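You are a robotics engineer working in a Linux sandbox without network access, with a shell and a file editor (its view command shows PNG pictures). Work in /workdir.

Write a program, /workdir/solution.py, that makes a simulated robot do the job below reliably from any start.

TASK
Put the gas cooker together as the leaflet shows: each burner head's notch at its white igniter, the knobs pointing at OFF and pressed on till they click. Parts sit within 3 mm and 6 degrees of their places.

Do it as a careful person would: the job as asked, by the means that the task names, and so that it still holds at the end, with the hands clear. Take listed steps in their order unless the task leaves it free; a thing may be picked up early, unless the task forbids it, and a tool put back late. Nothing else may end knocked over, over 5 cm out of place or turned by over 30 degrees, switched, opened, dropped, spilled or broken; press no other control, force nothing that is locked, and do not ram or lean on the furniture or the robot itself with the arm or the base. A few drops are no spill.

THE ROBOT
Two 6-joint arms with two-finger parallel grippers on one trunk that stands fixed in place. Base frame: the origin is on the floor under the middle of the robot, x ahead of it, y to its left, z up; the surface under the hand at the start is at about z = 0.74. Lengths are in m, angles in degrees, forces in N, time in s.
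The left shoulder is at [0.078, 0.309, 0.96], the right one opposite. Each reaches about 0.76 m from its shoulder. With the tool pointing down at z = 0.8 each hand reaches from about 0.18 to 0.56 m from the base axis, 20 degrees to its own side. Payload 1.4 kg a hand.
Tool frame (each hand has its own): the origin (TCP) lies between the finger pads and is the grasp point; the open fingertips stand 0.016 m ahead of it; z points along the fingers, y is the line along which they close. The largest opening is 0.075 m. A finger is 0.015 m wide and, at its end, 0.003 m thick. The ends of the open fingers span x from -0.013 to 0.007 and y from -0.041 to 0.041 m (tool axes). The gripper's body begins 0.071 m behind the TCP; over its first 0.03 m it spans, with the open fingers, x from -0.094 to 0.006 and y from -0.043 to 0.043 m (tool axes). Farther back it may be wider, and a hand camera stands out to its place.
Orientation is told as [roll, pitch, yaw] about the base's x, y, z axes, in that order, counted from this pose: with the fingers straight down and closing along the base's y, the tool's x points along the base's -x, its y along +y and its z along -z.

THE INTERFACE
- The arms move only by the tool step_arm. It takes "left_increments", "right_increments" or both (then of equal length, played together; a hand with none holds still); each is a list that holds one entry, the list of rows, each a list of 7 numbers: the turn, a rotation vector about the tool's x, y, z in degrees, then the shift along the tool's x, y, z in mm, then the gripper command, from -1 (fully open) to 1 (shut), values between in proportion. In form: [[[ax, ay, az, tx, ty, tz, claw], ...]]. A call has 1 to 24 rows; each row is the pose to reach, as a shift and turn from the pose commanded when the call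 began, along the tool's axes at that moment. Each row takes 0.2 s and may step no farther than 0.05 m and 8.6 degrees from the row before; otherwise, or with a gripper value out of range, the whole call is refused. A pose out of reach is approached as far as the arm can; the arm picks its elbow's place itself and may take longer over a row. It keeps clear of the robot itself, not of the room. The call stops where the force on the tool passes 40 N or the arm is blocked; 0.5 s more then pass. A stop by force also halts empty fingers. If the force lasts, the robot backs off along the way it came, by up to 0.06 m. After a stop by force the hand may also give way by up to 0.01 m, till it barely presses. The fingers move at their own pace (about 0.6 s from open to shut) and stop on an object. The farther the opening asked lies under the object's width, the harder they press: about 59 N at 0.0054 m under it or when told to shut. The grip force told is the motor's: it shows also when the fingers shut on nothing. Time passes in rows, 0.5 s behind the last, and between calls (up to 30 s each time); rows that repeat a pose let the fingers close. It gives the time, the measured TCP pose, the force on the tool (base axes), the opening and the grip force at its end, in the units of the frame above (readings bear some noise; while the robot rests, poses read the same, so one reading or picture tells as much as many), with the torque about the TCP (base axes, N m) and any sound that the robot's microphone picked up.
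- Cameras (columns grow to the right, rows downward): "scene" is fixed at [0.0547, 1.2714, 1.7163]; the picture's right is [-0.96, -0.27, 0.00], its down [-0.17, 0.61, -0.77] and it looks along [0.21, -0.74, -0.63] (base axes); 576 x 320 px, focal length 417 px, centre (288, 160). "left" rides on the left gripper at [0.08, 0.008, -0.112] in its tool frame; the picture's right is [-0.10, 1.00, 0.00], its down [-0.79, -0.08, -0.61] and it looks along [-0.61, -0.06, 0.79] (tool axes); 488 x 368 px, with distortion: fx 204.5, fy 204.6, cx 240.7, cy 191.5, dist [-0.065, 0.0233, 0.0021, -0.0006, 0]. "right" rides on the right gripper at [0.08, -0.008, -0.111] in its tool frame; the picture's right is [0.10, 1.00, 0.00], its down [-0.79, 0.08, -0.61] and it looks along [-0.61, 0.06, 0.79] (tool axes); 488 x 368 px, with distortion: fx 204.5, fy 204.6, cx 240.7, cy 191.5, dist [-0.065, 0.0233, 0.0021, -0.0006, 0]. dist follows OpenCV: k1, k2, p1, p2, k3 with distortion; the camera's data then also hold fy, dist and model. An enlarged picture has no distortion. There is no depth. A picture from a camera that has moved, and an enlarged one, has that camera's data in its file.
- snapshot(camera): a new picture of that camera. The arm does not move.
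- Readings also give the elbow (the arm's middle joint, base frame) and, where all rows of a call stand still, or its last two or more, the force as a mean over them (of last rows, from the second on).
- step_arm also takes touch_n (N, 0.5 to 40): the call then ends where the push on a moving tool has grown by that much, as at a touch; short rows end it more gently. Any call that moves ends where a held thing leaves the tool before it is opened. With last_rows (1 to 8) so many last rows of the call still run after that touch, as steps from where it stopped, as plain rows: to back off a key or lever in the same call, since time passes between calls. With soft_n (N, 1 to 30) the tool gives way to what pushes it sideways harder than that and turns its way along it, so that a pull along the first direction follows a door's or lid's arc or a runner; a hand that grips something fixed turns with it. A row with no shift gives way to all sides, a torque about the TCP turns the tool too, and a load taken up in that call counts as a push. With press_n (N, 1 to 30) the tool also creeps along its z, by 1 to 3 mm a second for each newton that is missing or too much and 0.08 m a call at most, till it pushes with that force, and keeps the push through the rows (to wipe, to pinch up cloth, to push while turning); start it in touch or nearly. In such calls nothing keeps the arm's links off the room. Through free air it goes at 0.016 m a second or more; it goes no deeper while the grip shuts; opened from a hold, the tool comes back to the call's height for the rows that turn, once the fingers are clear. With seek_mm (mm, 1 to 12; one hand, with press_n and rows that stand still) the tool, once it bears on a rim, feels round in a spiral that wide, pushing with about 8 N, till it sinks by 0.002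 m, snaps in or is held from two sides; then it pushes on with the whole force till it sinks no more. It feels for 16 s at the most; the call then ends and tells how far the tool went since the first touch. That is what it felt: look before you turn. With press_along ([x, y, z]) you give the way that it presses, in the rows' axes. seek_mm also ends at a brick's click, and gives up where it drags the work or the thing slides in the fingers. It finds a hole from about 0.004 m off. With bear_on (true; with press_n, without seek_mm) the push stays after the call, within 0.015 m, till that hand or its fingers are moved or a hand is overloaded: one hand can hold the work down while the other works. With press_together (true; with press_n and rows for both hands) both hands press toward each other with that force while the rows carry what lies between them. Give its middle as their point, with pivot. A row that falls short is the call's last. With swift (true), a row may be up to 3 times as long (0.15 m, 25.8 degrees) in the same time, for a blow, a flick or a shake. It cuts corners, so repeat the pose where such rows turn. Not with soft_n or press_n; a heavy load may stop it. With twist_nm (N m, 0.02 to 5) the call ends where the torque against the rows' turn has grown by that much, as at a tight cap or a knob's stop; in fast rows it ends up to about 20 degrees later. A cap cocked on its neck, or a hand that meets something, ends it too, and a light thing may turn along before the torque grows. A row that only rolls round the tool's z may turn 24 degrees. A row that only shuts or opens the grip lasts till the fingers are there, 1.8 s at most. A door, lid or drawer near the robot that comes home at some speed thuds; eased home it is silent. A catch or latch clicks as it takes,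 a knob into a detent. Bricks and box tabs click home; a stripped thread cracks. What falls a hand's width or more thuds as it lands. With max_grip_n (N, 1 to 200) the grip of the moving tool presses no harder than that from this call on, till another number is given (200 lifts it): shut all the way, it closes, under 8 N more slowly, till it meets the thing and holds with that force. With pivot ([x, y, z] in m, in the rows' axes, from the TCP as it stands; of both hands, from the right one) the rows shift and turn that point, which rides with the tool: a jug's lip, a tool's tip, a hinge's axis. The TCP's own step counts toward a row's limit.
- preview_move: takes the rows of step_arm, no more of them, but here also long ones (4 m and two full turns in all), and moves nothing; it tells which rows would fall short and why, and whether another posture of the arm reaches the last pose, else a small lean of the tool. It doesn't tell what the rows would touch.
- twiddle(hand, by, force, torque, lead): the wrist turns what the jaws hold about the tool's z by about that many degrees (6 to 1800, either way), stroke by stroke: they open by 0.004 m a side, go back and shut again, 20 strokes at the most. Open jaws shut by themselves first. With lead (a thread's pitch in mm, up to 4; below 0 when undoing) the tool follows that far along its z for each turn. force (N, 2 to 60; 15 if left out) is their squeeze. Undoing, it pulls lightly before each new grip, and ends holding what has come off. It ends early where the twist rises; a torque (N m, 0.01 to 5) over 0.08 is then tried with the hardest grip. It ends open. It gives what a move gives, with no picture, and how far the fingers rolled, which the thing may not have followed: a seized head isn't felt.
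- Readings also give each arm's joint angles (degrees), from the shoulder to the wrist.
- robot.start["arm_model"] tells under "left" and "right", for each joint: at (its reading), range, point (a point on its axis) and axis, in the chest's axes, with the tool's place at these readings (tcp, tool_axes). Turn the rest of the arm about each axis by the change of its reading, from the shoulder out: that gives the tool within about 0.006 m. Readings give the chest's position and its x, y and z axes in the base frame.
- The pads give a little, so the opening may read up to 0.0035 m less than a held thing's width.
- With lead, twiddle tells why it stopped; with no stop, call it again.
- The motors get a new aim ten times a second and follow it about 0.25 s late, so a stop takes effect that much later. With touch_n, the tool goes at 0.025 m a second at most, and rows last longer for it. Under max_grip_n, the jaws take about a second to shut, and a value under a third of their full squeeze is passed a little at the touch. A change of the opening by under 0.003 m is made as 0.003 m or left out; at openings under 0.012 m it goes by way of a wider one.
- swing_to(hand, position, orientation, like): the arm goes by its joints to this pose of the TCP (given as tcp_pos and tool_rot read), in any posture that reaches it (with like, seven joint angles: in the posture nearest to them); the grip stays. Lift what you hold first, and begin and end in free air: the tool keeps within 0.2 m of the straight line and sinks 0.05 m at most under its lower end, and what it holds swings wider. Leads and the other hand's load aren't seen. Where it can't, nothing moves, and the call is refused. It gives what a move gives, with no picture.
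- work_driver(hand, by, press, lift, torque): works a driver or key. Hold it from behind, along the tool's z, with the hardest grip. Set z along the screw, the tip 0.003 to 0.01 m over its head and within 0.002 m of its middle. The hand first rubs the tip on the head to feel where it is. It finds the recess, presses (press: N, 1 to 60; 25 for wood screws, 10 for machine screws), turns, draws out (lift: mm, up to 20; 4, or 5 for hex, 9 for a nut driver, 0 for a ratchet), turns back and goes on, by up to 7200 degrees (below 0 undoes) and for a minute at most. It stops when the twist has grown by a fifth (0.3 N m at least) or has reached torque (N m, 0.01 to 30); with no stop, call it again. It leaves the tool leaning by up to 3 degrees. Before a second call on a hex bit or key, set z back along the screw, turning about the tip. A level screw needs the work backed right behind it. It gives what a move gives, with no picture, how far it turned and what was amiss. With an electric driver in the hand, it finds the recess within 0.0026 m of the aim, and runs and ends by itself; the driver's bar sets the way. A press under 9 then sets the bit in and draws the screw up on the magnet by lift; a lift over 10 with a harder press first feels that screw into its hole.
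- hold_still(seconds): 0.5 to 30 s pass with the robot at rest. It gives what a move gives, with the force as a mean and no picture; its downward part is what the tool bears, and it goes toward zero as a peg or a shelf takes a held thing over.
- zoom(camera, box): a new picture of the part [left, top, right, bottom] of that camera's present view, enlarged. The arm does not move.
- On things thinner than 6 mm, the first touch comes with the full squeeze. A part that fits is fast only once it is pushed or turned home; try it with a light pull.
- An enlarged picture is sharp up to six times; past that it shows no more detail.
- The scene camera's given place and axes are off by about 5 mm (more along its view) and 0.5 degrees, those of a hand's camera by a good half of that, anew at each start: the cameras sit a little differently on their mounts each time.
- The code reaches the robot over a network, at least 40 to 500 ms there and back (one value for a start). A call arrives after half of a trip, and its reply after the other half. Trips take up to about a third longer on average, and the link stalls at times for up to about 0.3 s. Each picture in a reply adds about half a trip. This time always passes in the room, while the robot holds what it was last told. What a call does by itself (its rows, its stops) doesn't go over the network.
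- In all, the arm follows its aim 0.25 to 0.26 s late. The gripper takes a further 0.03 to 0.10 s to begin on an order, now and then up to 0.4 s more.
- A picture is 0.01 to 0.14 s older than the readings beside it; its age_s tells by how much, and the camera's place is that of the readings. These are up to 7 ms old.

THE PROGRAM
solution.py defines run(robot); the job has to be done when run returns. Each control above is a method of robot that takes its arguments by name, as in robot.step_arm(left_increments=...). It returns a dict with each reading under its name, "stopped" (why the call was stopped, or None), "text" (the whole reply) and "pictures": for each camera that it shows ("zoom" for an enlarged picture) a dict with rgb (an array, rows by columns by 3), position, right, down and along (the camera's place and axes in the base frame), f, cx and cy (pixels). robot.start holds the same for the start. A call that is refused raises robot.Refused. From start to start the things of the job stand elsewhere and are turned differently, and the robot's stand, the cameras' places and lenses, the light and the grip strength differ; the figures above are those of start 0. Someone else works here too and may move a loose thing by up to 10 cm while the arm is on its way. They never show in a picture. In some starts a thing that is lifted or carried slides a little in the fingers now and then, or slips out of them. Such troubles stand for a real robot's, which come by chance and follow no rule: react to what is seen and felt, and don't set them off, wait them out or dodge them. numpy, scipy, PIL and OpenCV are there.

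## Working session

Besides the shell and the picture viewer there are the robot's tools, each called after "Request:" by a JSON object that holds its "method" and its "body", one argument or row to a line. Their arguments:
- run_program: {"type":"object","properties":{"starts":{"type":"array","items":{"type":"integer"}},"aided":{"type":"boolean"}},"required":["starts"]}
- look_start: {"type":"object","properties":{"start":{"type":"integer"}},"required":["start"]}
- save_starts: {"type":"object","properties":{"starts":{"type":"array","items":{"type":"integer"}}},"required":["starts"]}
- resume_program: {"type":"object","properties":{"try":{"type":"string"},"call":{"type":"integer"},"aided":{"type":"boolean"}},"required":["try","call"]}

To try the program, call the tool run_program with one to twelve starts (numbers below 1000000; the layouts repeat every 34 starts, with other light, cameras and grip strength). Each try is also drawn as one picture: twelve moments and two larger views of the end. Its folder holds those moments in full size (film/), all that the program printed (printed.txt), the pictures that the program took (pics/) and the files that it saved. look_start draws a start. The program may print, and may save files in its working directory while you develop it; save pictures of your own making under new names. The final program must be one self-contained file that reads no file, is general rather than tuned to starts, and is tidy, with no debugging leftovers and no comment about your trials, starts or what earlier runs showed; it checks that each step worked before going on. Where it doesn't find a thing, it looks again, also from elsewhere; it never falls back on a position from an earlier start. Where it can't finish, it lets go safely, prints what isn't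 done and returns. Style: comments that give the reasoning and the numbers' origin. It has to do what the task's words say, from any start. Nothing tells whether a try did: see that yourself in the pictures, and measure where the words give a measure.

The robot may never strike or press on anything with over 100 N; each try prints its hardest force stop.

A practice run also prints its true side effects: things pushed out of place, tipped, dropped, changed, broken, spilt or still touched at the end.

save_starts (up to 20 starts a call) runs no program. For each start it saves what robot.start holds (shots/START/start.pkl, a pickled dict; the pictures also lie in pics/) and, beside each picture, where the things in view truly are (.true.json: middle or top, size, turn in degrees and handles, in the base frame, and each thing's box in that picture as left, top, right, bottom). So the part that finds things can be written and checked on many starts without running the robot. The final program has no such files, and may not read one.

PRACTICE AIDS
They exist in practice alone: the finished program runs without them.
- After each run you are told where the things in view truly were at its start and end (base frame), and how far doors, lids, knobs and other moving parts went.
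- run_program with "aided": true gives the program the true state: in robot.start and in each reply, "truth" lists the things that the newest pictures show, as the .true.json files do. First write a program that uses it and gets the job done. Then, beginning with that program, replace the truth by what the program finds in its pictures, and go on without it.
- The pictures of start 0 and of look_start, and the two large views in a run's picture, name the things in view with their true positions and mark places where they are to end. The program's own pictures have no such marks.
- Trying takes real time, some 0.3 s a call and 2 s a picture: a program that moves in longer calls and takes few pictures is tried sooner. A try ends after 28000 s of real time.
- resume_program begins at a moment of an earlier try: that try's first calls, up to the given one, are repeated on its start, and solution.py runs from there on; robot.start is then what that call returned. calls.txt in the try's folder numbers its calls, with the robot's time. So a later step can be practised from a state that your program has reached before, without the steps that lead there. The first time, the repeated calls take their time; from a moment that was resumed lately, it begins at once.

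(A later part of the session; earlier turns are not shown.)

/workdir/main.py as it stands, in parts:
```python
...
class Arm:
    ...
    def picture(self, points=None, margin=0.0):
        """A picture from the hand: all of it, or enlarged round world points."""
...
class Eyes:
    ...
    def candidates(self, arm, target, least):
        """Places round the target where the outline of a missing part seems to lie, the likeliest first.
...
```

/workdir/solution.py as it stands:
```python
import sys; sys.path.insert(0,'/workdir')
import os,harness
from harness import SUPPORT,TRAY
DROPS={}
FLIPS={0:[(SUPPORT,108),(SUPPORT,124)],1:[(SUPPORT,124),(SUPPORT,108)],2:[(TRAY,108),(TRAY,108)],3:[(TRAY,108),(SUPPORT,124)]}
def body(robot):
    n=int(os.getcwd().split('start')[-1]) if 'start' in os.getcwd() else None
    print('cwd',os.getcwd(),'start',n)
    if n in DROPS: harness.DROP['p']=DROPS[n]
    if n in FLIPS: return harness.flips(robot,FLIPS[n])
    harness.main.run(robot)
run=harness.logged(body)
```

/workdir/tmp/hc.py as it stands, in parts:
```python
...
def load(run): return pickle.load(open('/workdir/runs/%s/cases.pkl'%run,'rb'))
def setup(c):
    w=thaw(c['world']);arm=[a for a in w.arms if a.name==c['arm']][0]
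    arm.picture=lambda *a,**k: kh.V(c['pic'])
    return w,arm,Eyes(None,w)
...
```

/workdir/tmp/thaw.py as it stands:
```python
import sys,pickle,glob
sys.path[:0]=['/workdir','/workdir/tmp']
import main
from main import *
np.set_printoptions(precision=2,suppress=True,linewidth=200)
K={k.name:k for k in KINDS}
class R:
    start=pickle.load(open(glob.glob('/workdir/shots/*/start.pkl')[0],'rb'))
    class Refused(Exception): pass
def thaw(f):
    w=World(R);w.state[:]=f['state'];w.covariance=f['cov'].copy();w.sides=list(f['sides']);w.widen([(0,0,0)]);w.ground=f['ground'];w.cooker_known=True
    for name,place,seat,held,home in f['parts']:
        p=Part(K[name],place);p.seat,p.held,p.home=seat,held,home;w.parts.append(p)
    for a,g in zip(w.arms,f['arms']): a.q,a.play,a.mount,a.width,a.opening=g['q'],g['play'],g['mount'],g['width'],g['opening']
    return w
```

```bash
cd /workdir; cat src/c_vision.py; cat tmp/hc.py
```

```text
# ---------------------------------------------------------------- fitting shapes to pictures

def read_image(image, where):
    where = where.astype(np.float32)
    return cv2.remap(image, where[..., 0], where[..., 1], cv2.INTER_LINEAR, borderMode=cv2.BORDER_REPLICATE)


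class View:
    """One picture.  Poses given to it are in its camera's frame."""

    def __init__(self, picture):
        self.image = cv2.GaussianBlur(picture["rgb"].astype(np.float32), (0, 0), 0.8)
        self.size = np.array(self.image.shape[1::-1])
        self.focal = np.array([picture["f"], picture.get("fy", picture["f"])], np.float32)
        self.dist = picture.get("dist")
        # An enlarged picture counts from the corner of its first pixel, a plain one from the middle.
        self.centre = np.array([picture["cx"], picture["cy"]], np.float32) - (0.5 if self.dist is None else 0)
        left, _, right = np.linalg.svd(np.c_[picture["right"], picture["down"], picture["along"]])
        self.told = pose(left @ right, picture["position"])
        grain = self.image - cv2.GaussianBlur(self.image, (0, 0), 1.5)
        self.noise = max(0.25, 1.5 * float(np.median(np.abs(grain[::2, ::2]))))
        self.fresh = np.ones(self.image.shape[:2], np.float32)  # 0 where an edge is accounted for
        self.ridges, self.maps = None, {}

    def project(self, points):
        depth = np.maximum(points[..., 2], 1e-3)
        x, y = points[..., 0] / depth, points[..., 1] / depth
        if self.dist is not None:
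            k1, k2, p1, p2, _ = self.dist
            r2 = x * x + y * y
            k = 1 + r2 * (k1 + k2 * r2)
            x, y = x * k + 2 * p1 * x * y + p2 * (r2 + 2 * x * x), y * k + p1 * (r2 + 2 * y * y) + 2 * p2 * x * y
        return np.stack([x, y], -1) * self.focal + self.centre

    def inside(self, pixels, margin=3):
        return np.all((pixels > margin) & (pixels < self.size - 1 - margin), axis=-1)

    def across(self, rows, T):
        """For edge rows at pose T: camera points, pixels, picture normals, and foreshortening."""
        points = carried(T, rows[:, :3])
        pixels = self.project(points)
        along = self.project(points + 1e-4 * rows[:, 3:6] @ T[:3, :3].T) - pixels
        length = np.linalg.norm(along, axis=1) + 1e-12
        normals = np.column_stack([-along[:, 1], along[:, 0]]) / length[:, None]
        return points, pixels, normals, length * 1e4 * points[:, 2] / self.focal[0]

    def outline(self, members, T, blockers=(), spacing=4):
        """The edge rows of a group of (shape, pose in the group) that should show, the group at T.

        Blockers are (shape, pose, margin); the margin covers the doubt about where they are."""
        groups = []
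        for shape, place in members:
            eye = inverse(T @ place)[:3, 3]
            rows = shape.sample(eye, spacing * np.linalg.norm(eye) / self.focal[0])
            rows[:, :3], rows[:, 3:6] = carried(place, rows[:, :3]), rows[:, 3:6] @ place[:3, :3].T
            groups.append(rows)
        rows = np.vstack(groups)
        points, pixels, _, shown = self.across(rows, T)
        rows[:, 6] *= np.minimum(shown, 1)
        keep = (shown > 0.2) & self.inside(pixels) & (points[:, 2] > 0.02)
        rows, points = rows[keep], points[keep]
        for shape, place, margin in [(s, T @ p, -0.2 * MM) for s, p in members] + list(blockers):
            back = inverse(place)
            keep = ~shape.hides(carried(back, points), back[:3, 3], margin)
            rows, points = rows[keep], points[keep]
        # Seen edge-on, many edges fall on one line; together they count no more than two.
        cells = np.unique(self.project(points) // min(spacing, 6) @ (1, 4096), return_inverse=True)[1]
        rows[:, 6] /= np.maximum(1, np.bincount(cells, rows[:, 6])[cells] / 2)
        return rows

    def edges(self, pixels, normals, reach):
        """The offset and strength (0 to 1) of the likeliest edge along each normal.

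        Only sharp steps that run along the expected edge count, which leaves out shadows and grain."""
        half = math.ceil(reach) + 4
        steps = np.arange(-half, half + 1.0)
        line = pixels[:, None] + steps[None, :, None] * normals[:, None]
        along = np.column_stack([normals[:, 1], -normals[:, 0]])[:, None]
        a, b, c = (read_image(self.image, line + o * along) for o in (-1.5, 0, 1.5))
        mean = (a + b + c) / 3
        slope = np.sqrt(((mean[:, 2:] - mean[:, :-2]) ** 2).mean(2)) / 2
        askew = np.sqrt(((a - c) ** 2).mean(2))[:, 4:-4] / 3
        peak, before, after = slope[:, 3:-3], slope[:, 2:-4], slope[:, 4:-2]
        ridge = peak - np.minimum.reduce([slope[:, :-6], slope[:, 1:-5], slope[:, 5:-1], slope[:, 6:]])
        good = (peak >= before) & (peak > after) & (ridge > 1.5 * self.noise) & (askew < 0.6 * peak)
        strength = good * ridge / (np.abs(ridge) + 5 * self.noise) * read_image(self.fresh, line[:, 4:-4])
        offset = steps[4:-4] + np.clip(0.5 * (before - after) / np.minimum(before - 2 * peak + after, -1e-6), -0.5, 0.5)
        best = np.arange(len(pixels)), np.argmax(strength * np.exp(-2 * (offset / reach) ** 2), 1)
        return offset[best], strength[best]

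    def strike(self, members, T):
        """Let the edges that lie within a millimetre of a known group's outline count no more."""
        points, pixels, normals, _ = self.across(self.outline(members, T, spacing=1.5), T)
        offset, strength = self.edges(pixels, normals, max(2, MM * self.focal[0] / points[:, 2].mean()))
        for x, y in (pixels + offset[:, None] * normals)[strength > 0.1]:
            cv2.circle(self.fresh, (round(x), round(y)), 2, 0, -1)
        self.ridges, self.maps = None, {}

    def edge_maps(self, slack):
        """For 12 directions, how well an edge within `slack` pixels agrees, less the clutter there."""
        if self.ridges is None:
            gx, gy = (cv2.Sobel(self.image, cv2.CV_32F, *order) / 8 for order in ((1, 0), (0, 1)))
            a, b = (gx * gx - gy * gy).mean(2), (2 * gx * gy).mean(2)
            angle = 0.5 * np.arctan2(cv2.GaussianBlur(b, (0, 0), 1), cv2.GaussianBlur(a, (0, 0), 1))
            slope = np.hypot(a, b) ** 0.5
            pixels = np.stack(np.meshgrid(*map(np.arange, self.size)), -1).astype(np.float32)
            normals = np.stack([np.cos(angle), np.sin(angle)], -1)
            beside = [read_image(slope, pixels + o * normals) for o in (-1, 1, -2, 2, -3, 3)]
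            ridge = slope - np.minimum.reduce(beside[2:])
            good = (slope >= beside[0]) & (slope >= beside[1]) & (ridge > 2 * self.noise)
            strength = good * ridge / (np.abs(ridge) + 8 * self.noise) * self.fresh
            self.ridges = [strength * np.maximum(np.cos(2 * angle - k * math.pi / 6), 0) ** 4 for k in range(12)]
        if slack not in self.maps:
            disc = cv2.getStructuringElement(cv2.MORPH_ELLIPSE, (2 * round(0.7 * slack) + 1,) * 2)
            maps = np.array([cv2.GaussianBlur(cv2.dilate(r, disc), (0, 0), 0.45 * slack) for r in self.ridges])
            maps -= 0.7 * maps.mean(0)
            maps[:, [0, -1]] = maps[:, :, [0, -1]] = 0
            self.maps[slack] = maps
        return self.maps[slack]

    def scores(self, rows, T, shifts, slack, all_round=False):
        """How well the edge rows agree with the picture, at T moved by each shift of its own frame.

        `all_round` gives the worst of four directions' scores, so that a lone straight edge counts for nothing."""
        if len(rows) < 4:
            return np.zeros(len(shifts))
        points, _, normals, _ = self.across(rows, T)
        angle = np.arctan2(normals[:, 1], normals[:, 0])
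        direction = np.round(angle * 12 / math.pi).astype(int) % 12
        weights = rows[:, 6:7] * (np.cos(angle[:, None] - np.arange(4) * 45 * DEG) ** 4 if all_round else 1)
        weights = weights / np.maximum(weights.sum(0), 0.2 * rows[:, 6].sum())
        maps, result = self.edge_maps(slack), []
        for part in np.array_split(shifts @ T[:3, :3].T, 1 + len(shifts) * len(rows) // 100000):
            pixels = self.project(points.astype(np.float32) + part[:, None].astype(np.float32))
            pixels = np.clip(np.rint(pixels), 0, self.size - 1).astype(int)
            result.append((maps[direction, pixels[..., 1], pixels[..., 0]] @ weights).min(1))
        return np.concatenate(result)

    def equations(self, rows, T, reach):
        """How the pose moves each edge point across its edge, how far it should, with what weight, and which way."""
        points, pixels, normals, _ = self.across(rows, T)
        offset, strength = self.edges(pixels, normals, reach)
        rate = np.column_stack([((self.project(points + 1e-5 * axis) - pixels) * normals).sum(1) * 1e5
                                for axis in T[:3, :3].T])
        return np.hstack([rate, np.cross(rows[:, :3], rate)]), offset, strength, rows[:, 6], normals


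class Sighting:
    """A fitted pose with its covariance.

    quality, keyed: the shares of the outline, and of its key edges, that lie on edges of the picture;
    length, key_length: how much of each is in sight;
    weakest: the least share among edges of one direction, which is near 0 where just a line was matched."""

    def __init__(self, place, covariance=None, quality=0.0, keyed=0.0, length=0.0, key_length=0.0, weakest=0.0):
        self.place, self.covariance, self.quality, self.keyed = place, covariance, quality, keyed
        self.length, self.key_length, self.weakest = length, key_length, weakest

    @property
    def key_missed(self):
        """The key edges should show, but do not."""
        return self.key_length > 12 and self.keyed < 0.3


def fit(views, members, start, prior, doubt, blockers=(), reaches=(8, 6, 4, 3, 2, 2)):
    """Pull a group's outline onto the edges of pictures taken from one spot.

    `doubt` holds the standard deviations of `prior` along and about the group's own axes."""
    T, stiffness = start, np.diag(np.asarray(doubt, float) ** -2)
    for i, reach in enumerate(reaches):
        if i % 3 == 0:
            outlines = [view.outline(members, T, blockers) for view in views]
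        if sum(map(len, outlines)) < 12:
            return Sighting(T)
        found = [view.equations(rows, T, reach) for view, rows in zip(views, outlines) if len(rows)]
        rate, offset, strength, weight, normals = (np.concatenate(column) for column in zip(*found))
        step, home = np.zeros(6), between(T, prior)
        for power in (1, 2, 2, 2):                      # points far from their edge count less and less
            miss = (offset - rate @ step) / max(0.5, reach / 4)
            w = weight * strength / (1 + miss ** 2) ** power / max(1, reach / 2) ** 2
            normal = rate.T @ (rate * w[:, None]) + stiffness
            step = np.linalg.solve(normal, rate.T @ (w * offset) + stiffness @ home)
        T = T @ from_vector(step)
    on_edge = np.minimum(2 * strength, 1) * np.exp(-0.5 * ((offset - rate @ step) / 0.8) ** 2)
    key = weight * (np.vstack(outlines)[:, 7] == 1)
    facing = weight * np.cos(np.arctan2(*normals.T) - np.arange(0, 180, 30)[:, None] * DEG) ** 8
    return Sighting(T, np.linalg.inv(normal), weight @ on_edge / weight.sum(), key @ on_edge / (key.sum() + 3),
                    weight.sum(), key.sum(), (facing @ on_edge / (facing.sum(1) + 3)).min())


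def search(views, members, prior, doubt, blockers=(), reach=0.008, yaws=(0.0,), tries=2, level=True):
    """Scan the first view for the group within `reach` of the prior, then fit the best matches.

    The scan is on the `level`, or else across the line of sight."""
    view = views[0]
    pixel = np.linalg.norm(prior[:3, 3]) / view.focal[0]
    slack = int(np.clip(reach / pixel / 10, 3, 8))
    shifts = grid(reach, slack * pixel)
    if not level:
        shifts = shifts @ prior[:3, :3]
    elif abs(view.told[2, :3] @ prior[:3, 2]) < 0.9:    # it lies on its side
        shifts = shifts @ view.told[:3, :3] @ prior[:3, :3]
    starts = []
    for yaw in yaws:
        T = prior @ flat(0, 0, 0, yaw)
        scores = view.scores(view.outline(members, T, blockers, 8), T, shifts, slack)
        for _ in range(tries):
            best = np.argmax(scores)
            starts.append((scores[best], T @ pose(position=shifts[best])))
            scores[np.linalg.norm(shifts - shifts[best], axis=1) < 2.5 * slack * pixel] = -1
    starts.sort(key=lambda start: -start[0])
    reaches = (2 * slack, 1.6 * slack, 1.3 * slack, 8, 6, 4, 3, 2, 2)
    best = Sighting(prior)
    for _, T in starts[:tries]:
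        seen = fit(views, members, T, T, doubt, blockers, sorted(reaches, reverse=True))
        best = max(best, seen, key=lambda s: s.quality)
        if best.quality > 0.7:
            break
    return best


def find_turn(view, shape, T, period):
    """The pose turned about its own axis to where the key edges agree best with the picture."""
    eye = inverse(T)[:3, 3]
    rows = shape.sample(eye, 4 * np.linalg.norm(eye) / view.focal[0])
    rows = rows[rows[:, 7] > 0]
    poses = [T @ flat(0, 0, 0, yaw) for yaw in np.arange(-period / 2, period / 2, 2 * DEG)]
    return max(poses, key=lambda P: view.scores(rows, P, np.zeros((1, 3)), 4)[0])


def locate(view, kind, prior, doubt, blockers, reach, trust=1.0, tries=13):
    """Find a part within `reach` of the prior; a poor match is tried anew from other heights and tilts.

    Quite another turn than the prior's is taken only if its key edges agree better by `trust` (0 to 1)."""
    best = Sighting(prior)
    nudges = [np.zeros(6)] + [k * s * doubt[i] * np.eye(6)[i] for k in (1.5, 3) for i in (2, 3, 4) for s in (1, -1)]
    for nudge in nudges[:tries]:
        seen = search([view], kind.members, prior @ from_vector(nudge), doubt, blockers, reach)
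        if kind.folds and seen.keyed + 3 * trust < 1:
            T = find_turn(view, kind.shape, seen.place, 2 * math.pi / kind.folds)
            turned = fit([view], kind.members, T, T, doubt, blockers)
            if turned.keyed > max(seen.keyed, trust) + trust:
                seen = turned
        best = max(best, seen, key=lambda s: s.quality)
        if best.quality > 0.6:
            break
    return best


"""replay hunt cases offline:  python tmp/hc.py RUN [cand|id] [n...]"""
import sys,time
from thaw import *
import kh
def load(run): return pickle.load(open('/workdir/runs/%s/cases.pkl'%run,'rb'))
def setup(c):
    w=thaw(c['world']);arm=[a for a in w.arms if a.name==c['arm']][0]
    arm.picture=lambda *a,**k: kh.V(c['pic'])
    return w,arm,Eyes(None,w)
if __name__=='__main__':
    run=sys.argv[1];what=sys.argv[2];ns=list(map(int,sys.argv[3:]));ims=[]
    for c in load(run):
        if c['what']!=what or (ns and c['n'] not in ns): continue
        w,arm,e=setup(c);t0=time.time()
        if what=='cand':
            r=e.candidates(arm,*c['args'])
            print(c['n'],' '.join('%s:%.2f@%.2f,%.2f,%.2f/t%.0f'%(x[1].name.replace(' ','_'),x[0],*x[2],tilt_of(x[3][0])/DEG) for x in r[:5]),len(r),'%.0fs'%(time.time()-t0))
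        else:
            res=[];_l=main.locate
            def loc(view,kind,*a,**k):
                s=_l(view,kind,*a,**k);res.append((kind,s,view,a[2]));return s
            main.locate=loc;m=len(w.parts);g,where,poses=c['args']
            e.identify(arm,K[g],where,poses);main.locate=_l
            res.sort(key=lambda r:-r[1].quality)
            print(c['n'],g,where,' '.join('%s:%.2f/%.2f/t%.0f/L%.0f/s%.2f'%(k.name.replace(' ','_'),s.quality,s.keyed,tilt_of(arm.eye@s.place)/DEG,s.length,s.weakest) for k,s,*_ in res[:4]),'->',[(p.kind.name,p.place[:3,3].round(3).tolist(),round(tilt_of(p.place)/DEG)) for p in w.parts[m:]])
            k,s,v,bl=[r for r in res if r[0] is K[g]][0];ims.append(kh.ov(v,k.members,s.place,bl,'%d %s %.2f'%(c['n'],k.name,s.quality),1))
    if ims:
        ims=ims[:12];ims+=[ims[0]*0]*(-len(ims)%3)
        cv2.imwrite('/workdir/tmp/m.png',np.vstack([np.hstack(ims[i:i+3]) for i in range(0,len(ims),3)]))
```

```bash
cd /workdir; export PYTHONPATH=$PYTHONPATH:tmp; cat > tmp/one.py <<'E'
from hc import *
C=load('029_start16')
c=[c for c in C if c['what']=='cand' and c['n']==297][0]
w,arm,e=setup(c)
print(c['args'],[ (t['name'],t['centre'],t.get('tilt')) for t in c['truth'] if 'cap' in t['name']])
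for least in (0.13,0.05):
    r=e.candidates(arm,c['args'][0],least)
    print(least,[(round(x[0],2),x[1].name,x[2].round(3)) for x in r[:6]])
v=arm.picture()
cv2.imwrite('tmp/m.png',v.image[...,::-1].astype(np.uint8))
E
python tmp/one.py
```

```text
(array([0.4 , 0.36, 0.74]), 0.13) [('large burner cap', [0.397, 0.357, 0.769], 90), ('small burner cap', [0.417, 0.131, 0.747], 0)]
0.13 []
0.05 [(np.float64(0.11), 'large cap', array([0.41, 0.35, 0.74])), (np.float64(0.1), 'large cap', array([0.3 , 0.46, 0.74])), (np.float64(0.07), 'large cap', array([0.5 , 0.36, 0.74])), (np.float64(0.07), 'large cap', array([0.43, 0.33, 0.74])), (np.float64(0.07), 'large cap', array([0.44, 0.38, 0.74])), (np.float64(0.07), 'large cap', array([0.48, 0.3 , 0.74]))]
```

View /workdir/tmp/m.png

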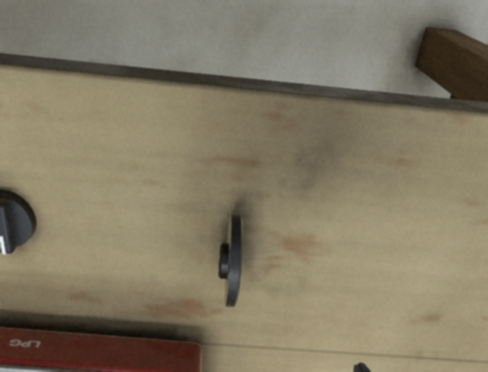

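```bash
cd /workdir; ./build.sh; awk 'length>120{print FILENAME": "FNR": "length}' main.py; python -m py_compile main.py && echo ok; grep -n "print(\|open(\|truth\|TODO\|debug" main.py; cat src/d_arm.py
```

```text
ok
1327:    # The robot keeps the hand off its body by the readings, which may lie a centimetre from the truth.
2141:                print(f"Trying anew, as {trouble}.")
2167:        print(f"Stopped, as {trouble}.")
2170:    print("\n".join(undone) or "The cooker is put together.")
# ---------------------------------------------------------------- the arms

# The chain of robot.start["arm_model"]: azimuth, shoulder, elbow, wrist pitch, yaw and roll.
UPPER, FORE, BEND = 0.264, math.hypot(0.06, 0.245), math.atan2(0.06, 0.245)
WRIST, TOOL = 0.0741, np.array([0.044, 0, 0.1663])
LOW = np.array([-110, -84, 22, -86, -86, -116]) * DEG   # the joints' ranges, less about 2 degrees
HIGH = np.array([110, 114, 170, 86, 86, 116]) * DEG
FRICTION = np.array([0.17, 0.8, 0.55, 0.45, 0.55, 0.4]) * DEG   # how far each joint trails its command
YIELD = np.array([0, 0.7, 0.62, 3.4, 3.4, 3.4]) * DEG   # how far it gives way per N m, from its force readings
PLAY = 0.14 * DEG                                       # the azimuth's gear play, to each side
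OPEN = 0.075
FLIP = np.diag([-1.0, 1, -1])                           # the tool's axes at roll = pitch = yaw = 0


def forward(q):
    """The tool's pose, from the foot of the arm."""
    a, b, c = q[1], q[1] + q[2], q[1] + q[2] + q[3]
    out = 0.02 + UPPER * math.sin(a) + FORE * math.sin(b - BEND) + WRIST * math.sin(c)
    up = UPPER * math.cos(a) + FORE * math.cos(b - BEND) + WRIST * math.cos(c)
    R = turn_z(q[0]) @ turn_y(c) @ turn_x(q[4]) @ turn_z(q[5])
    return pose(R, np.array([out * math.cos(q[0]), out * math.sin(q[0]), up]) + R @ TOOL)


def backward(T):
    """The joint angles for a tool pose, elbow up; None if the arm is too short."""
    x, y, z = T[:3, 3] - T[:3, :3] @ TOOL
    azimuth = math.atan2(y, x)
    R = turn_z(-azimuth) @ T[:3, :3]
    pitch = math.atan2(R[0, 2], R[2, 2]) % (2 * math.pi)
    out, up = math.hypot(x, y) - 0.02 - WRIST * math.sin(pitch), z - WRIST * math.cos(pitch)
    cosine = (out * out + up * up - UPPER ** 2 - FORE ** 2) / (2 * UPPER * FORE)
    if abs(cosine) > 1:
        return None
    bend = math.acos(cosine)
    shoulder = math.atan2(out, up) - math.atan2(FORE * math.sin(bend), UPPER + FORE * cosine)
    return np.array([azimuth, shoulder, bend + BEND, pitch - shoulder - bend - BEND,
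                     -math.asin(max(-1.0, min(1.0, R[1, 2]))), math.atan2(R[1, 0], R[1, 1])])


class Arm:
    """One arm with its camera.  `q` are the joints as read; `tool` is where the hand really is."""

    def __init__(self, robot, name, error):
        self.robot, self.name = robot, name
        self.foot = np.array([0.06, 0.3 if name == "left" else -0.3, 0.96])
        self.error = error                              # six joint offsets and a shift of the foot
        # Beyond the load's sag, a joint's command less its reading is friction times its direction plus a rest.
        self.lag = np.column_stack([FRICTION, 0 * FRICTION])
        self.lag_doubt = np.array([np.diag([0.3 * f, 0.3 * f]) ** 2 for f in FRICTION])
        self.q, self.play, self.opening = None, 0.0, OPEN
        self.latched = False                            # whether a snap was heard, and no pop since
        self.note(robot.start)
        self.aim = None                                 # the joints last commanded, where known
        self.lens = View(robot.start["pictures"][name])
        self.mount = inverse(self.tool) @ self.lens.told    # the camera in the tool's frame
        self.load = None                                # the part in the fingers
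        self.shunned = []                               # tool poses at which the present part has gone wrong

    def note(self, reply):
        j, side = np.array(reply[self.name + "_joint angles"]) * DEG, np.sign(-self.foot[1])
        q = np.array([side * j[0], j[1], j[3], j[4], side * (j[5] - 90 * DEG), side * j[6]])
        if self.q is not None:                          # the arm trails the motor by the play
            self.play = np.clip(self.play - (q[0] - self.q[0]), -PLAY, PLAY)
        self.q, self.width, self.reply = q, reply[self.name + "_width"], reply
        for sound in re.findall("snap|click|pop", "".join(re.findall("heard:.*", reply.get("text", "")))):
            self.latched = sound != "pop"

    def as_read(self, q):
        """The tool's pose as the robot itself reckons it."""
        return shifted(forward(q), self.foot)

    def tool_at(self, q, play=0.0):
        q = q + self.error[:6]
        q[0] += play
        return shifted(forward(q), self.foot + self.error[6:])

    @property
    def tool(self):
        return self.tool_at(self.q, self.play)

    @property
    def eye(self):
        return self.tool @ self.mount

    def joints(self, T, margin=0.0):
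        """The readings that put the tool at T; None if out of reach."""
        q = backward(shifted(T, -self.foot - self.error[6:]))
        if q is not None:
            q -= self.error[:6]
            if (q > LOW + margin).all() and (q < HIGH - margin).all():
                return q
        return None

    def line(self, start, end):
        """Joint angles along the straight way between two tool poses."""
        way = between(start, end)
        count = 1 + int(np.linalg.norm(way[:3]) / 0.015)
        if self.joints(end) is None:
            raise Trouble("out of reach")
        return [self.joints_near(start @ from_vector(way * k / count)) for k in range(1, count + 1)]

    def joints_near(self, T):
        """Joints for T; where that is out of reach, for a pose that leans out more and lies nearer."""
        out = (T[:3, 3] - self.foot) * (1, 1, 0)
        out /= np.linalg.norm(out)
        for k in range(25):
            q = self.joints(pose(turn(np.cross(out, UP) * k * 2 * DEG) @ T[:3, :3], T[:3, 3] - k * 2 * MM * out))
            if q is not None:
                return q
        raise Trouble("out of reach")

    def load_to(self, place):
        """The tool's pose that brings the load to `place`; at the end of the reach it may tilt by 3 degrees."""
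        across = np.cross(place[:3, 3] - self.foot, UP)
        across /= np.linalg.norm(across)
        for tilt in np.arange(0, 3.1, 0.5) * DEG:
            T = pose(turn(tilt * across) @ place[:3, :3], place[:3, 3]) @ inverse(self.load.held)
            if self.joints(T) is not None:
                return T
        raise Trouble("out of reach")

    def order(self, control, **arguments):
        """Call a control that moves the arm; it has to run to its end."""
        self.aim = None
        try:
            self.note(control(**arguments))
        except self.robot.Refused as refusal:
            raise Trouble(f"a move was refused: {refusal}") from None
        if self.reply["stopped"] or "out of reach" in self.reply["text"]:
            raise Trouble(f"a move ended early: {self.reply['stopped'] or 'out of reach'}")

    def swing(self, q):
        """An absolute move; it also makes the commanded pose known again."""
        T = self.as_read(q)
        R = T[:3, :3] @ FLIP
        angles = math.atan2(R[2, 1], R[2, 2]), -math.asin(R[2, 0]), math.atan2(R[1, 0], R[0, 0])
        self.order(self.robot.swing_to, hand=self.name, position=T[:3, 3].tolist(),
                   orientation=[a / DEG for a in angles], like=list(self.reply[self.name + "_joint angles"]))
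        self.aim = q

    def rows(self, start, poses):
        """The argument of step_arm that leads from one commanded pose through others."""
        ways, claw = [between(start, T) for T in poses], 1 - 2 * self.opening / OPEN
        return {self.name + "_increments": [[[*(w[3:] / DEG).tolist(), *(w[:3] / MM).tolist(), claw] for w in ways]]}

    def commanded(self):
        if self.aim is None:
            self.swing(self.q)
        return forward(self.aim)

    def may_go(self, *poses):
        """Ask the robot whether it would let the tool go through these poses."""
        start, postures = self.commanded(), [self.joints(T) for T in poses]
        if any(q is None for q in postures):
            return False
        return "short" not in self.robot.preview_move(**self.rows(start, map(forward, postures)))["text"]

    def send(self, aims, **options):
        """Command joint angles, one set a row."""
        poses = [self.commanded()]
        for q in aims:                                  # split what exceeds a row's 50 mm and 8.6 degrees
            last = poses[-1]
            way = between(last, forward(q))
            count = 1 + int(max(np.linalg.norm(way[:3]) / 0.048, np.linalg.norm(way[3:]) / (8.3 * DEG)))
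            poses += [last @ from_vector(way * k / count) for k in range(1, count + 1)]
        for first in range(1, len(poses), 24):
            self.order(self.robot.step_arm, **self.rows(poses[first - 1], poses[first:first + 24]), **options)
        self.aim = aims[-1]

    def sag(self, q, push=0.0):
        """How far each joint has to be commanded ahead to bear the load, or to push it down (N)."""
        if self.load is None:
            return np.zeros(6)
        here, *nudged = ((forward(q + nudge) @ self.load.held)[2, 3] for nudge in 1e-4 * np.eye(7, 6, -1))
        return YIELD * (self.load.kind.weight - push) * (np.array(nudged) - here) / 1e-4

    def follow(self, path, speed=0.15, free=True, push=0.0):
        """Move through joint angles, each joint commanded ahead by its friction, its sag and its play.

        In `free` air the arm has to arrive, and its lag there refines the friction figures."""
        self.commanded()
        here = self.q + [self.play, 0, 0, 0, 0, 0]
        path = np.array([here, *path])
        ways = [between(forward(a), forward(b)) for a, b in zip(path, path[1:])]
        # Turning the hand by a radian counts like 0.25 m of travel.
        ends = np.cumsum([0] + [max(np.linalg.norm(w[:3]), 0.25 * np.linalg.norm(w[3:]), 1e-6) for w in ways])
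        count = math.ceil(ends[-1] / (0.2 * speed))
        if count > 2:                                   # start and stop at half speed
            marks = np.r_[0, np.arange(0.5, count), count] / count
        else:
            marks = np.arange(count + 1) / count
        steps = np.column_stack([np.interp(marks * ends[-1], ends, column) for column in path.T])
        moves = np.diff(steps, axis=0)
        moving = np.abs(moves).sum(0) > 0.05 * DEG      # less is below what a joint can do
        aims = steps[1:] + np.sign(moves) * moving * self.lag[:, 0] + self.lag[:, 1]
        aims += [self.sag(q, push) for q in steps[1:]]
        aims[:, 0] += np.sign(moves[:, 0]) * PLAY if moving[0] else -self.play
        self.send(aims)
        self.lag_doubt[:, 1, 1] += ends[-1] * (0.5 * FRICTION) ** 2
        if free:
            lag = self.aim - self.q - self.sag(self.q)
            if np.abs(lag).max() > 4 * DEG:
                self.aim = None
                raise Trouble("the arm fell short")
            last = moves[-2:].sum(0)
            for j in np.flatnonzero((np.abs(last) > 0.5 * DEG) & (last * moves[-1] > 0)):
                rate, doubt = np.array([np.sign(last[j]), 1]), self.lag_doubt[j]
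                gain = doubt @ rate / (rate @ doubt @ rate + (0.25 * DEG) ** 2)
                self.lag[j] += gain * (lag[j] - rate @ self.lag[j])
                doubt -= np.outer(gain, rate @ doubt)

    def hold(self, part):
        """Note a new load, or None; the joints' sag changes with it."""
        self.load, self.latched = part, self.latched and part is None
        self.lag[:, 1] = 0
        self.lag_doubt[:, 0, 1] = self.lag_doubt[:, 1, 0] = 0
        self.lag_doubt[:, 1, 1] = (FRICTION * (0.4 if part else 0.3)) ** 2

    def move(self, *poses, speed=0.08, free=True):
        """Go in straight lines through the tool poses."""
        self.follow([q for a, b in zip((self.tool, *poses), poses) for q in self.line(a, b)], speed, free)

    def rub(self, middle, radius):
        """Slide the load round a tool pose and back to it, pressed just hard enough to drop into a hole."""
        angles = np.linspace(0, 4 * math.pi, 25)
        shifts = [turn_z(a) @ (radius * math.sin(a / 4) ** 0.5, 0, 0) for a in angles[:-1]] + [0]
        self.follow([self.joints_near(shifted(middle, shift)) for shift in shifts], 0.01, False, push=1.2)

    def press(self, force, goal):
        """Push the load straight down with this force, follow it to a tool pose, and ease off there.

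        Each joint is commanded ahead by just what it will yield, so the hand neither leans nor slides."""
        end = self.joints_near(goal)
        postures = np.vstack([[self.q] * 4, np.linspace(self.q, end, 4), [end] * 7])
        shares = np.r_[1:7, 6, 6, 6:-1:-1] / 6
        try:
            self.send([np.clip(q + self.sag(q, force * share), LOW, HIGH) for q, share in zip(postures, shares)])
        except Trouble:                                 # the robot may take so long a lead for a blocked arm
            self.swing(end)

    def set_fingers(self, opening):
        """Open or shut on the spot."""
        self.commanded()
        self.opening = opening
        self.send([self.aim] * 2)

    def picture(self, points=None, margin=0.0):
        """A picture from the hand: all of it, or enlarged round world points."""
        box = None
        if points is not None:
            points = carried(inverse(self.eye), points)
            pixels, size = self.lens.project(points), self.lens.size
            pad = margin / np.linalg.norm(points, axis=1).min() * self.lens.focal[0]
            low, high = np.maximum(pixels.min(0) - pad, 0), np.minimum(pixels.max(0) + pad, size)
            half = size / 2 * max(1 / 6, *((high - low) / size))    # sharp up to six times
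            middle = np.clip((low + high) / 2, half, size - half)
            if half[0] < 0.4 * size[0]:
                box = [*(middle - half).tolist(), *(middle + half).tolist()]
        reply = self.robot.zoom(camera=self.name, box=box) if box else self.robot.snapshot(camera=self.name)
        return View(reply["pictures"]["zoom" if box else self.name])
```

```bash
cd /workdir; cat src/f_world.py src/g_plan.py
```

```text
# ---------------------------------------------------------------- what is where

COOKER = cooker_shape()
DIAL = add_dial(Shape(), mark_weight=2)                 # the mark stays out of the knob's shadow
CORNERS = [(x * HALF_X * MM, y * HALF_Y * MM, 0) for x in (-1, 1) for y in (-1, 1)]


def fixed_shapes():
    """The table, and the robot's platform, mast and shoulders with the margin that the arms keep from them."""
    table, body = Shape(), Shape()
    table.box((-500, -1500, 0), (1500, 1500, TABLE / MM))
    body.box((-200, -444, 798), (163, 444, 868))
    body.box((-200, -80, 868), (60, 80, 1600))
    for y in (-300, 300):
        body.box((0, y - 50, 868), (130, y + 50, 1010))
    return table, body


TABLE_TOP, BODY = fixed_shapes()
LEAFLET = Shape()                                       # room left for the leaflet that leans behind the cooker
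LEAFLET.solid([(x, y, z) for y in (-290, 290) for x, z in ((160, -62), (450, -62), (290, 220), (450, 220))])


class World:
    """The things, and a Kalman filter for both arms' errors and the cooker's x, y and yaw."""

    def __init__(self, robot):
        self.state = np.zeros(21)
        arm_doubt = [*np.array([1, 2, 2.5, 3, 1, 1.5]) * DEG, 3 * MM, 3 * MM, 3 * MM]
        self.covariance = np.diag(np.array(2 * arm_doubt + [0, 0, 0]) ** 2)
        self.arms = Arm(robot, "left", self.state[:9]), Arm(robot, "right", self.state[9:18])
        self.cooker_known = False
        self.parts = []
        self.losses = []                                # the points where parts were lost, the latest last
        self.phantoms = []                              # those where a tumbled part failed a second look
        self.shaken = False                             # whether something may have hit the parts that are on
        self.ground = None                              # lines round the part of the table that is known to be there
        self.sides, self.walls = [0.0, 0.0], None
        for arm in self.arms:
            self.widen([arm.foot, *carried(arm.tool, hand_points(OPEN))])

    def widen(self, points):
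        """A wall may stand beside the table: the hands go at most 9 cm beyond what is known to be there."""
        y = np.array(points)[:, 1]
        self.sides = [min(self.sides[0], y.min() - 0.09), max(self.sides[1], y.max() + 0.09)]
        self.walls = Shape()
        for side, far in zip(self.sides, (-3000, 3000)):
            self.walls.box((-3000, side / MM, 0), (3000, far, 3000))

    @property
    def cooker(self):
        return flat(self.state[18], self.state[19], HOB, self.state[20])

    def put_cooker(self, T):
        """Start the cooker's place anew."""
        self.state[18:] = *T[:2, 3], yaw_of(T)
        self.covariance[18:], self.covariance[:, 18:] = 0, 0
        self.covariance[18:, 18:] = np.diag([0.1, 0.1, 0.3]) ** 2
        self.cooker_known = True
        self.widen(carried(T, CORNERS))

    def other(self, arm):
        return self.arms[arm is self.arms[0]]

    def parking(self, arm):
        """The tool's pose high up at the arm's own side, out of the other arm's way."""
        y = np.clip(math.copysign(0.4, arm.foot[1]), self.sides[0] + 0.1, self.sides[1] - 0.1)
        azimuth = math.asin((y - arm.foot[1]) / 0.25)
        return pose(hand_down(azimuth), (arm.foot[0] + 0.25 * math.cos(azimuth), y, HIGH_UP))

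    def nearest_arm(self, point):
        return min(self.arms, key=lambda arm: np.linalg.norm(point - arm.foot))

    def over_cooker(self, points, margin=0.0):
        return (np.abs(carried(inverse(self.cooker), points)[..., :2]) - margin < (HALF_X * MM, HALF_Y * MM)).all(-1)

    def loose(self):
        return [p for p in self.parts if p.seat is None and p.held is None]

    def seated(self):
        return [p for p in self.parts if p.seat is not None]

    def where(self, part):
        return part.place if part.seat is None else self.cooker @ part.seat

    def lose(self, part, doubted=False):
        """Forget a part that is not where it was, or perhaps never was there; it has to be looked for anew."""
        self.parts.remove(part)
        self.losses.append(carried(part.place, part.kind.height / 2 * UP))
        self.shaken |= self.over_cooker(self.losses[-1], part.kind.radius)
        if doubted and part.place[2, 3] != TABLE:
            self.phantoms.append(self.losses[-1])

    def misleads(self, point, eye):
        """Whether what looks like a fallen part there was no part before, or is rather a drawing on the leaflet."""
        if not self.losses:
            return False
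        beyond = point + np.linspace(0, 0.3, 7)[:, None] * (point - eye)
        beyond = beyond[np.cumsum(COOKER.gaps(carried(inverse(self.cooker), beyond)) < 0) == 0]
        drawn = (LEAFLET.gaps(beyond - self.cooker[:3, 3]) < 0.01).any()
        return count_near(self.phantoms, point) > 1 or (drawn and count_near(self.true_losses(), point, 0.15) == 0)

    def true_losses(self):
        return [point for point in self.losses if not count_near(self.phantoms, point, MM)]

    def over(self, part):
        """The parts that were put on the same burner after this one."""
        return [p for p in self.seated() if KINDS.index(p.kind) > KINDS.index(part.kind)
                and np.linalg.norm((p.home - part.home)[:2, 3]) < 0.01]

    def unseat(self, part, found):
        """A part is not home but at `found` on the cooker, or gone.  It and all that is over it count as loose."""
        part.seat = part.seat if found is None else found
        for p in [part, *self.over(part)]:
            p.place, p.seat = self.where(p), None
        if found is None:
            self.lose(part)

    def note_ground(self):
        """Wherever things stand, and between them, there is table."""
        points = np.vstack([carried(self.cooker, CORNERS)] + [carried(p.place, p.kind.points) for p in self.parts])
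        self.ground = ConvexHull(points[:, :2]).equations
        self.widen(points)

    def assembly(self, but=None):
        """The cooker with the parts that are on it."""
        return [(COOKER, np.eye(4))] + [(p.kind.shape, p.seat) for p in self.seated() if p is not but]

    def things(self, but=()):
        found = [(p.kind.shape, self.where(p)) for p in self.parts if p.held is None and p not in but]
        return found + [(COOKER, self.cooker)] * self.cooker_known

    def obstacles(self, but=()):
        found = self.things(but) + [(BODY, np.eye(4)), (self.walls, np.eye(4))]
        if self.cooker_known:
            found.append((LEAFLET, pose(position=self.cooker[:3, 3])))
        return [(shape, inverse(T)) for shape, T in found]

    def blockers(self, arm, things=()):
        """What may hide edges from this hand's camera."""
        back, tool = inverse(arm.eye), inverse(arm.mount)
        found = [(hand_shape(arm.width), tool, 1.5 * MM)] + [(shape, back @ T, 2 * MM) for shape, T in things]
        found.append((BODY, back, 5 * MM))
        if arm.load:
            found.append((arm.load.kind.shape, tool @ arm.load.held, 1.5 * MM))
        return found

    def learn(self, arm, seen, level=None):
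        """Correct the arm's errors by a sighting of the cooker, or of a part that lies at `level`."""
        covariance = 4 * seen.covariance                # neighbouring edge points err alike
        if level is not None:
            covariance += np.diag([0.05, 0.05, 0, 0, 0, 0.5]) ** 2

        def miss():
            return between(arm.eye, (self.cooker if level is None else level) @ inverse(seen.place))

        residual, rate = miss(), np.zeros((6, len(self.state)))
        for i in range(len(self.state)):
            self.state[i] += 1e-5
            rate[:, i] = (residual - miss()) * 1e5
            self.state[i] -= 1e-5
        R, p = seen.place[:3, :3], seen.place[:3, 3]
        spread = np.block([[R, np.cross(p, R.T).T], [0 * R, R]])
        # The joints' sag, which the filter leaves out, amounts to about 1 mm and 0.35 degrees.
        noise = spread @ covariance @ spread.T + np.diag([MM] * 3 + [0.35 * DEG] * 3) ** 2
        total = rate @ self.covariance @ rate.T + noise
        if residual @ np.linalg.solve(total, residual) > 50:
            return False
        gain = self.covariance @ rate.T @ np.linalg.inv(total)
        self.state += gain @ residual
        self.covariance -= gain @ rate @ self.covariance
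        return True

    def doubt(self, arm):
        """How far the camera's direction may still be off."""
        first = 9 * self.arms.index(arm)
        pitch = self.covariance[first + 1:first + 4, first + 1:first + 4].sum()
        return math.sqrt(pitch + self.covariance[first + 4, first + 4] + (0.5 * DEG) ** 2)


def count_near(points, point, reach=0.025):
    return sum(np.linalg.norm((other - point)[:2]) < reach for other in points)


def in_sight(part, eye):
    """The share of a loose part that the robot's platform leaves visible to a camera at this pose."""
    return 1 - BODY.hides(carried(part.place, part.kind.points), eye[:3, 3], 5 * MM).mean()


def clearance(points, obstacles):
    """The least distance of each set of points (the last two axes) from the obstacles."""
    every = points.reshape(-1, 3)
    gaps = np.full(len(every), 1.0)
    for shape, back in obstacles:
        gaps = np.minimum(gaps, shape.gaps(carried(back, every)))
    return gaps.reshape(points.shape[:-1]).min(-1)


# ---------------------------------------------------------------- choosing hand, grasp and way

class Plan:
    """Take the part with this arm and grasp to `seat` on the cooker, to `spot` on the table, or else set it right."""

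    def __init__(self, cost, arm=None, grasp=None, seat=None, spot=None):
        self.cost, self.arm, self.grasp, self.seat, self.spot = cost, arm, grasp, seat, spot


def strain(q):
    """What a posture costs: little in mid range, about 1 where a joint nears its end."""
    _, _, elbow, pitch, yaw, roll = q / DEG
    return (max(0, (52 - elbow) / 14) ** 2 + 0.5 * max(0, (abs(pitch) - 72) / 12) ** 2
            + (yaw / 70) ** 2 + 0.5 * (roll / 100) ** 4)


def reach_costs(world, arm, part, options, rise=0.0):
    """What it costs to bring the hand to the part, for each (grasp, pose of the part) at one place.

    The cost is infinite where the arm does not reach, the hand does not fit, or it cannot `rise` from there."""
    costs, ways = np.full(len(options), np.inf), {}
    for i, (grasp, place) in enumerate(options):
        way = grasp.tool(place), grasp.tool(place, max(0.03, part.kind.way_off(grasp)))
        postures = [arm.joints(way[0], 2 * DEG)]
        if postures[0] is not None:
            postures += [arm.joints(T, 2 * DEG) for T in (way[1], raised(way[0], rise))]
        if all(q is not None for q in postures):
            ways[i] = *way, *map(arm.as_read, postures[:2])
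            costs[i] = grasp.cost + max(map(strain, postures)) + sum(
                3 for T in arm.shunned if (np.abs(between(T, way[0])) < [0.02] * 3 + [13 * DEG] * 3).all())
    if not ways:
        return costs
    body = carried(place, part.kind.points)
    middle, tools = body.mean(0), np.array(list(ways.values()))
    # Where the part itself lies in the room left for the leaflet, the leaflet is not on that side.
    near = [(shape, back) for shape, back in world.obstacles(but=[part])
            if (0.03 if shape is LEAFLET else -1) < shape.gaps(carried(back, [middle]))[0] < 0.3]
    hand = hand_points(grasp.opening)
    points = np.einsum("nwij,pj->nwpi", tools[..., :3, :3], hand) + tools[..., None, :3, 3]
    # The robot keeps the hand off its body by the readings, which may lie a centimetre from the truth.
    off_body = clearance(points[:, 2:], [(BODY, np.eye(4))]).min(1)
    tools, points = tools[:, :2], points[:, :2]
    over_table = (points[..., 2] - TABLE + 0.012 * (hand[:, 2] > -0.02)).min((1, 2))
    floor = body[:, 2].min() + 0.012                    # the tips may brush what the part lies on
    points[..., 2] = np.maximum(points[..., 2], floor)
    gaps = np.minimum.reduce([clearance(points, near).min(1), over_table, off_body])
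    # A corner may also poke a finger's face, between the hand's points.
    edges = np.vstack([middle + UP] + [carried(inverse(back), shape.edge_points) for shape, back in near])
    edges = edges[(np.linalg.norm((edges - middle)[:, :2], axis=1) < 0.14) & (edges[:, 2] > floor)]
    poking = (edges - tools[:, 0, None, :3, 3]) @ tools[:, 0, :3, :3]
    gaps = np.minimum(gaps, clearance(poking, [(hand_solids(grasp.opening), np.eye(4))]))
    extra = np.where(gaps < 0, np.inf, 2 * np.maximum(0, 1.5 - gaps / (8 * MM)) ** 2 + 5 * (gaps < 2.5 * MM))
    eyes = (tools @ arm.mount[:, 3]).mean(1)[:, None, :3]
    sight = clearance(middle + (eyes - middle) * np.linspace(0.3, 1, 20)[:, None], near)
    extra += 1.5 * np.clip(1 - sight / 0.015, 0, 1.5) ** 2          # something may hide the part from the camera
    parked = np.linalg.norm(tools[:, 0, :2, 3] - world.parking(world.other(arm))[:2, 3], axis=1)
    costs[list(ways)] += extra + np.maximum(0, (0.27 - parked) / 0.07) ** 2
    return costs


def grasp_costs(world, arm, part, place, turns=(0,), rise=0.0, taking=False):
    """The cost of each heading and grasp of the part at `place`."""
    costs = np.full((HEADINGS, len(part.kind.grasps)), np.inf)
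    if np.linalg.norm(place[:3, 3] - arm.foot) < 0.85:
        for v, grasp in enumerate(part.kind.grasps):
            steps = list({(k + t) % HEADINGS for k in grasp.steps for t in turns})
            swing = grasp.swing if taking else np.eye(4)
            costs[steps, v] = reach_costs(world, arm, part, [(grasp, place @ TURNS[k] @ swing) for k in steps], rise)
    return costs


def free_spots(world, part, mover, fitters):
    """Some free places on the table that lie well for an arm that has the part and one that can put it on."""
    spots = grid(0.7, 0.02) + (0.4, 0.15, TABLE)
    spots = spots[(spots[:, :2] @ world.ground[:, :2].T + world.ground[:, 2]).max(1) < -part.kind.radius]
    room = np.full(len(spots), 0.05)
    for shape, back in world.obstacles(but=[part]):
        if shape is not BODY:
            room = np.minimum(room, shape.gaps(carried(back, spots + 8 * MM * UP)) - part.kind.radius)
    for other in world.parts:
        if other is not part and other.seat is None:
            distance = np.linalg.norm(spots - other.place[:3, 3], axis=1)
            room = np.minimum(room, distance - other.kind.radius - part.kind.radius)

    def stretch(arms):                                  # an arm works best 0.3 to 0.42 m from its foot
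        return np.min([np.maximum(0, np.abs(np.linalg.norm((spots - a.foot)[:, :2], axis=1) - 0.36) - 0.06)
                       for a in arms], axis=0)

    score = (stretch([mover]) + stretch(fitters) + 2 * np.maximum(0, 0.28 - spots[:, 0]) - 2 * room
             + 0.1 * np.linalg.norm(spots - part.place[:3, 3], axis=1))
    score[room < 12 * MM] = np.inf
    chosen = []
    while len(chosen) < 6 and np.isfinite(score.min()):
        chosen.append(spots[np.argmin(score)])
        score[np.linalg.norm(spots - chosen[-1], axis=1) < 0.05] = np.inf
    return chosen


def landing(world, arm, part, grasp, spots):
    """Cost and pose of the part when it is set down on one of the spots, as upright as the hand can turn it."""
    kind, best = part.kind, (np.inf, None)
    for tilt in sorted(np.arange(-96, 97, 6), key=abs):
        lying = kind.lying(turn(tilt * DEG * grasp.place[:3, 1]))
        if kind.turning:                                # leave it room to topple
            lying[:2, 3] += 0.3 * kind.radius * lying[:2, 2]
        cost = abs(tilt) / 12 + 2 * (tilt != 0)
        if cost < best[0] and tilt_of(lying @ grasp.place) > 115 * DEG:
            for spot in spots:
                places = [pose(position=spot) @ Z @ lying for Z in TURNS]
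                costs = cost + reach_costs(world, arm, part, [(grasp, place) for place in places])
                best = min(best, (costs.min(), places[np.argmin(costs)]), key=lambda option: option[0])
    return best


def righting_plan(world, part):
    """Span a tumbled part across its level diameter, so that leaning the hand the other way turns it back.

    The table lets the hand lean by about 100 degrees in all; what lies upside down may need two goes."""
    kind, place = part.kind, part.place
    middle = carried(place, kind.rim * UP)
    depth = min(6 * MM, middle[2] - carried(place, kind.points)[:, 2].min() - 2.5 * MM)
    span, opening = kind.grasps[-1].span, min(OPEN, kind.grasps[-1].opening + 6 * MM)
    best = Plan(np.inf)
    for arm in world.arms:
        spots = free_spots(world, part, arm, [arm])[:3]
        for lean in range(-42, 55, 8):
            for side in (-1, 1):                        # the camera on one side of the part's axis or the other
                grasps = []
                for Z in TURNS:
                    T = inverse(place) @ shifted(Z @ pinch(lean), middle - depth * UP)
                    if abs(T[2, 1]) < math.sin(11 * DEG) and side * Z[:3, 0] @ place[:3, 2] >= 0:
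                        grasps.append(Grasp(T, None, 0.3 * (lean / 30) ** 2 + 30 * T[2, 1] ** 2, span, opening))
                costs = reach_costs(world, arm, part, [(grasp, place) for grasp in grasps])
                if costs.min(initial=np.inf) < best.cost:
                    grasp = grasps[np.argmin(costs)]
                    cost = costs.min() + landing(world, arm, part, grasp, spots)[0] - grasp.cost
                    best = min(best, Plan(cost, arm, grasp), key=lambda plan: plan.cost)
    return best


def clearing_plan(world, part):
    """Take a part that lies on the cooker, leans on something or has turned over to a free place on the table."""
    best = Plan(np.inf)
    for arm in world.arms:
        spots = free_spots(world, part, arm, [arm])[:3]
        for sort in part.kind.grasps + part.kind.turning:
            grasps = [sort.turned(step) for step in sort.steps]
            costs = reach_costs(world, arm, part, [(grasp, part.place @ grasp.swing) for grasp in grasps])
            if costs.min() < best.cost:
                grasp = grasps[np.argmin(costs)]
                cost = costs.min() + landing(world, arm, part, grasp, spots)[0] - grasp.cost
                best = min(best, Plan(cost, arm, grasp), key=lambda plan: plan.cost)
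    return best


def make_plan(world, part, seat):
    """The cheapest way to bring the part to its seat, if need be by way of the table."""
    kind = part.kind
    if kind.rim and tilt_of(part.place) > 10 * DEG:
        return righting_plan(world, part)
    if seat is None or tilt_of(part.place) > 50 * DEG:
        return clearing_plan(world, part)
    take, give, best = {}, {}, Plan(np.inf)
    for arm in world.arms:
        take[arm] = grasp_costs(world, arm, part, part.place, taking=True)
        costs = grasp_costs(world, arm, part, world.cooker @ seat, kind.turns, kind.entry + 0.01)
        take[arm][kind.barred] += 1                     # a finger may sink into the notch
        costs[kind.barred] = np.inf
        give[arm] = np.array([np.roll(costs, -t, 0) for t in kind.turns])
        total = take[arm] + give[arm]
        t, step, v = np.unravel_index(np.argmin(total), total.shape)
        if total[t, step, v] < best.cost:
            best = Plan(total[t, step, v], arm, kind.grasps[v].turned(step), seat=seat @ TURNS[kind.turns[t]])
    detour = 2.0                                        # what putting it down on the way costs
    least_give = min(costs.min() for costs in give.values())
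    fitters = [arm for arm in world.arms if give[arm].min() < least_give + 0.5]
    for arm in sorted(world.arms, key=lambda a: take[a].min()):
        if take[arm].min() + detour + least_give >= best.cost:
            break
        for spot in free_spots(world, part, arm, fitters):
            there = {a: grasp_costs(world, a, part, pose(position=spot), ANY) for a in {arm, *fitters}}
            for yaw in ANY:
                onward = min((np.roll(there[a], -yaw, 0) + give[a]).min() for a in fitters)
                total = take[arm] + np.roll(there[arm], -yaw, 0) + onward + detour
                step, v = np.unravel_index(np.argmin(total), total.shape)
                if total[step, v] < best.cost:
                    best = Plan(total[step, v], arm, kind.grasps[v].turned(step), spot=flat(*spot) @ TURNS[yaw])
    return best


def find_way(world, arm, goal):
    """Joint angles from here to the goal: up, across as low as is safe, and down."""
    start = arm.tool
    end, points, safe = arm.joints_near(goal), hand_points(max(arm.width, arm.opening)), 18 * MM
    if arm.load:                                        # a wide part droops more, and may tip in the fingers
        points = np.vstack([points, carried(arm.load.held, arm.load.kind.points)])
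        safe += 0.28 * arm.load.kind.radius

    def gap(postures, obstacle):
        return clearance(np.array([carried(arm.tool_at(q), points) for q in postures]), [obstacle]).min()

    def climb(T, height):
        return [arm.joints_near(raised(T, z)) for z in np.arange(height - T[2, 3], 1e-4, -0.02)[::-1]]

    # The room left for walls and leaflet is generous: a way may go as far into it as its ends do.
    obstacles = world.obstacles() + [(TABLE_TOP, np.eye(4))]
    allowed = [max(0, safe - gap([arm.q, end], o)) if o[0] in (world.walls, LEAFLET) else 0 for o in obstacles]
    ways = []
    for height in np.arange(min(start[2, 3], goal[2, 3]), 1.05, 0.015):
        try:
            up, down = [arm.q] + climb(start, height), climb(goal, height)[::-1] + [end]
        except Trouble:                                 # the arm cannot rise any higher here
            break
        count = 2 + int(np.abs(down[0] - up[-1]).max() / (2.5 * DEG))
        across = list(np.linspace(up[-1], down[0], count))
        ways.append((min(gap(across, o) + a for o, a in zip(obstacles, allowed)), up[1:] + across[1:] + down[1:]))
        if ways[-1][0] > safe - MM:
            break
    least, way = max(ways, key=lambda w: w[0], default=(0, None))
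    if least < 3 * MM:
        raise Trouble("no clear way")
    return way


def rest(world, arm):
    T = world.parking(arm)
    if np.linalg.norm(arm.tool[:3, 3] - T[:3, 3]) > 0.04:
        arm.follow(find_way(world, arm, T), 0.25)


def travel(world, arm, goal):
    rest(world, world.other(arm))
    arm.follow(find_way(world, arm, goal), 0.15 if arm.load else 0.25)
```

```bash
cd /workdir; cp main.py solution.py; cp main.py tmp/main_v37.py; rm -rf tmp/src_v37; cp -r src tmp/src_v37; md5sum solution.py
```

```text
feac305049ebdf32d31efe8e3804f17c  solution.py
```

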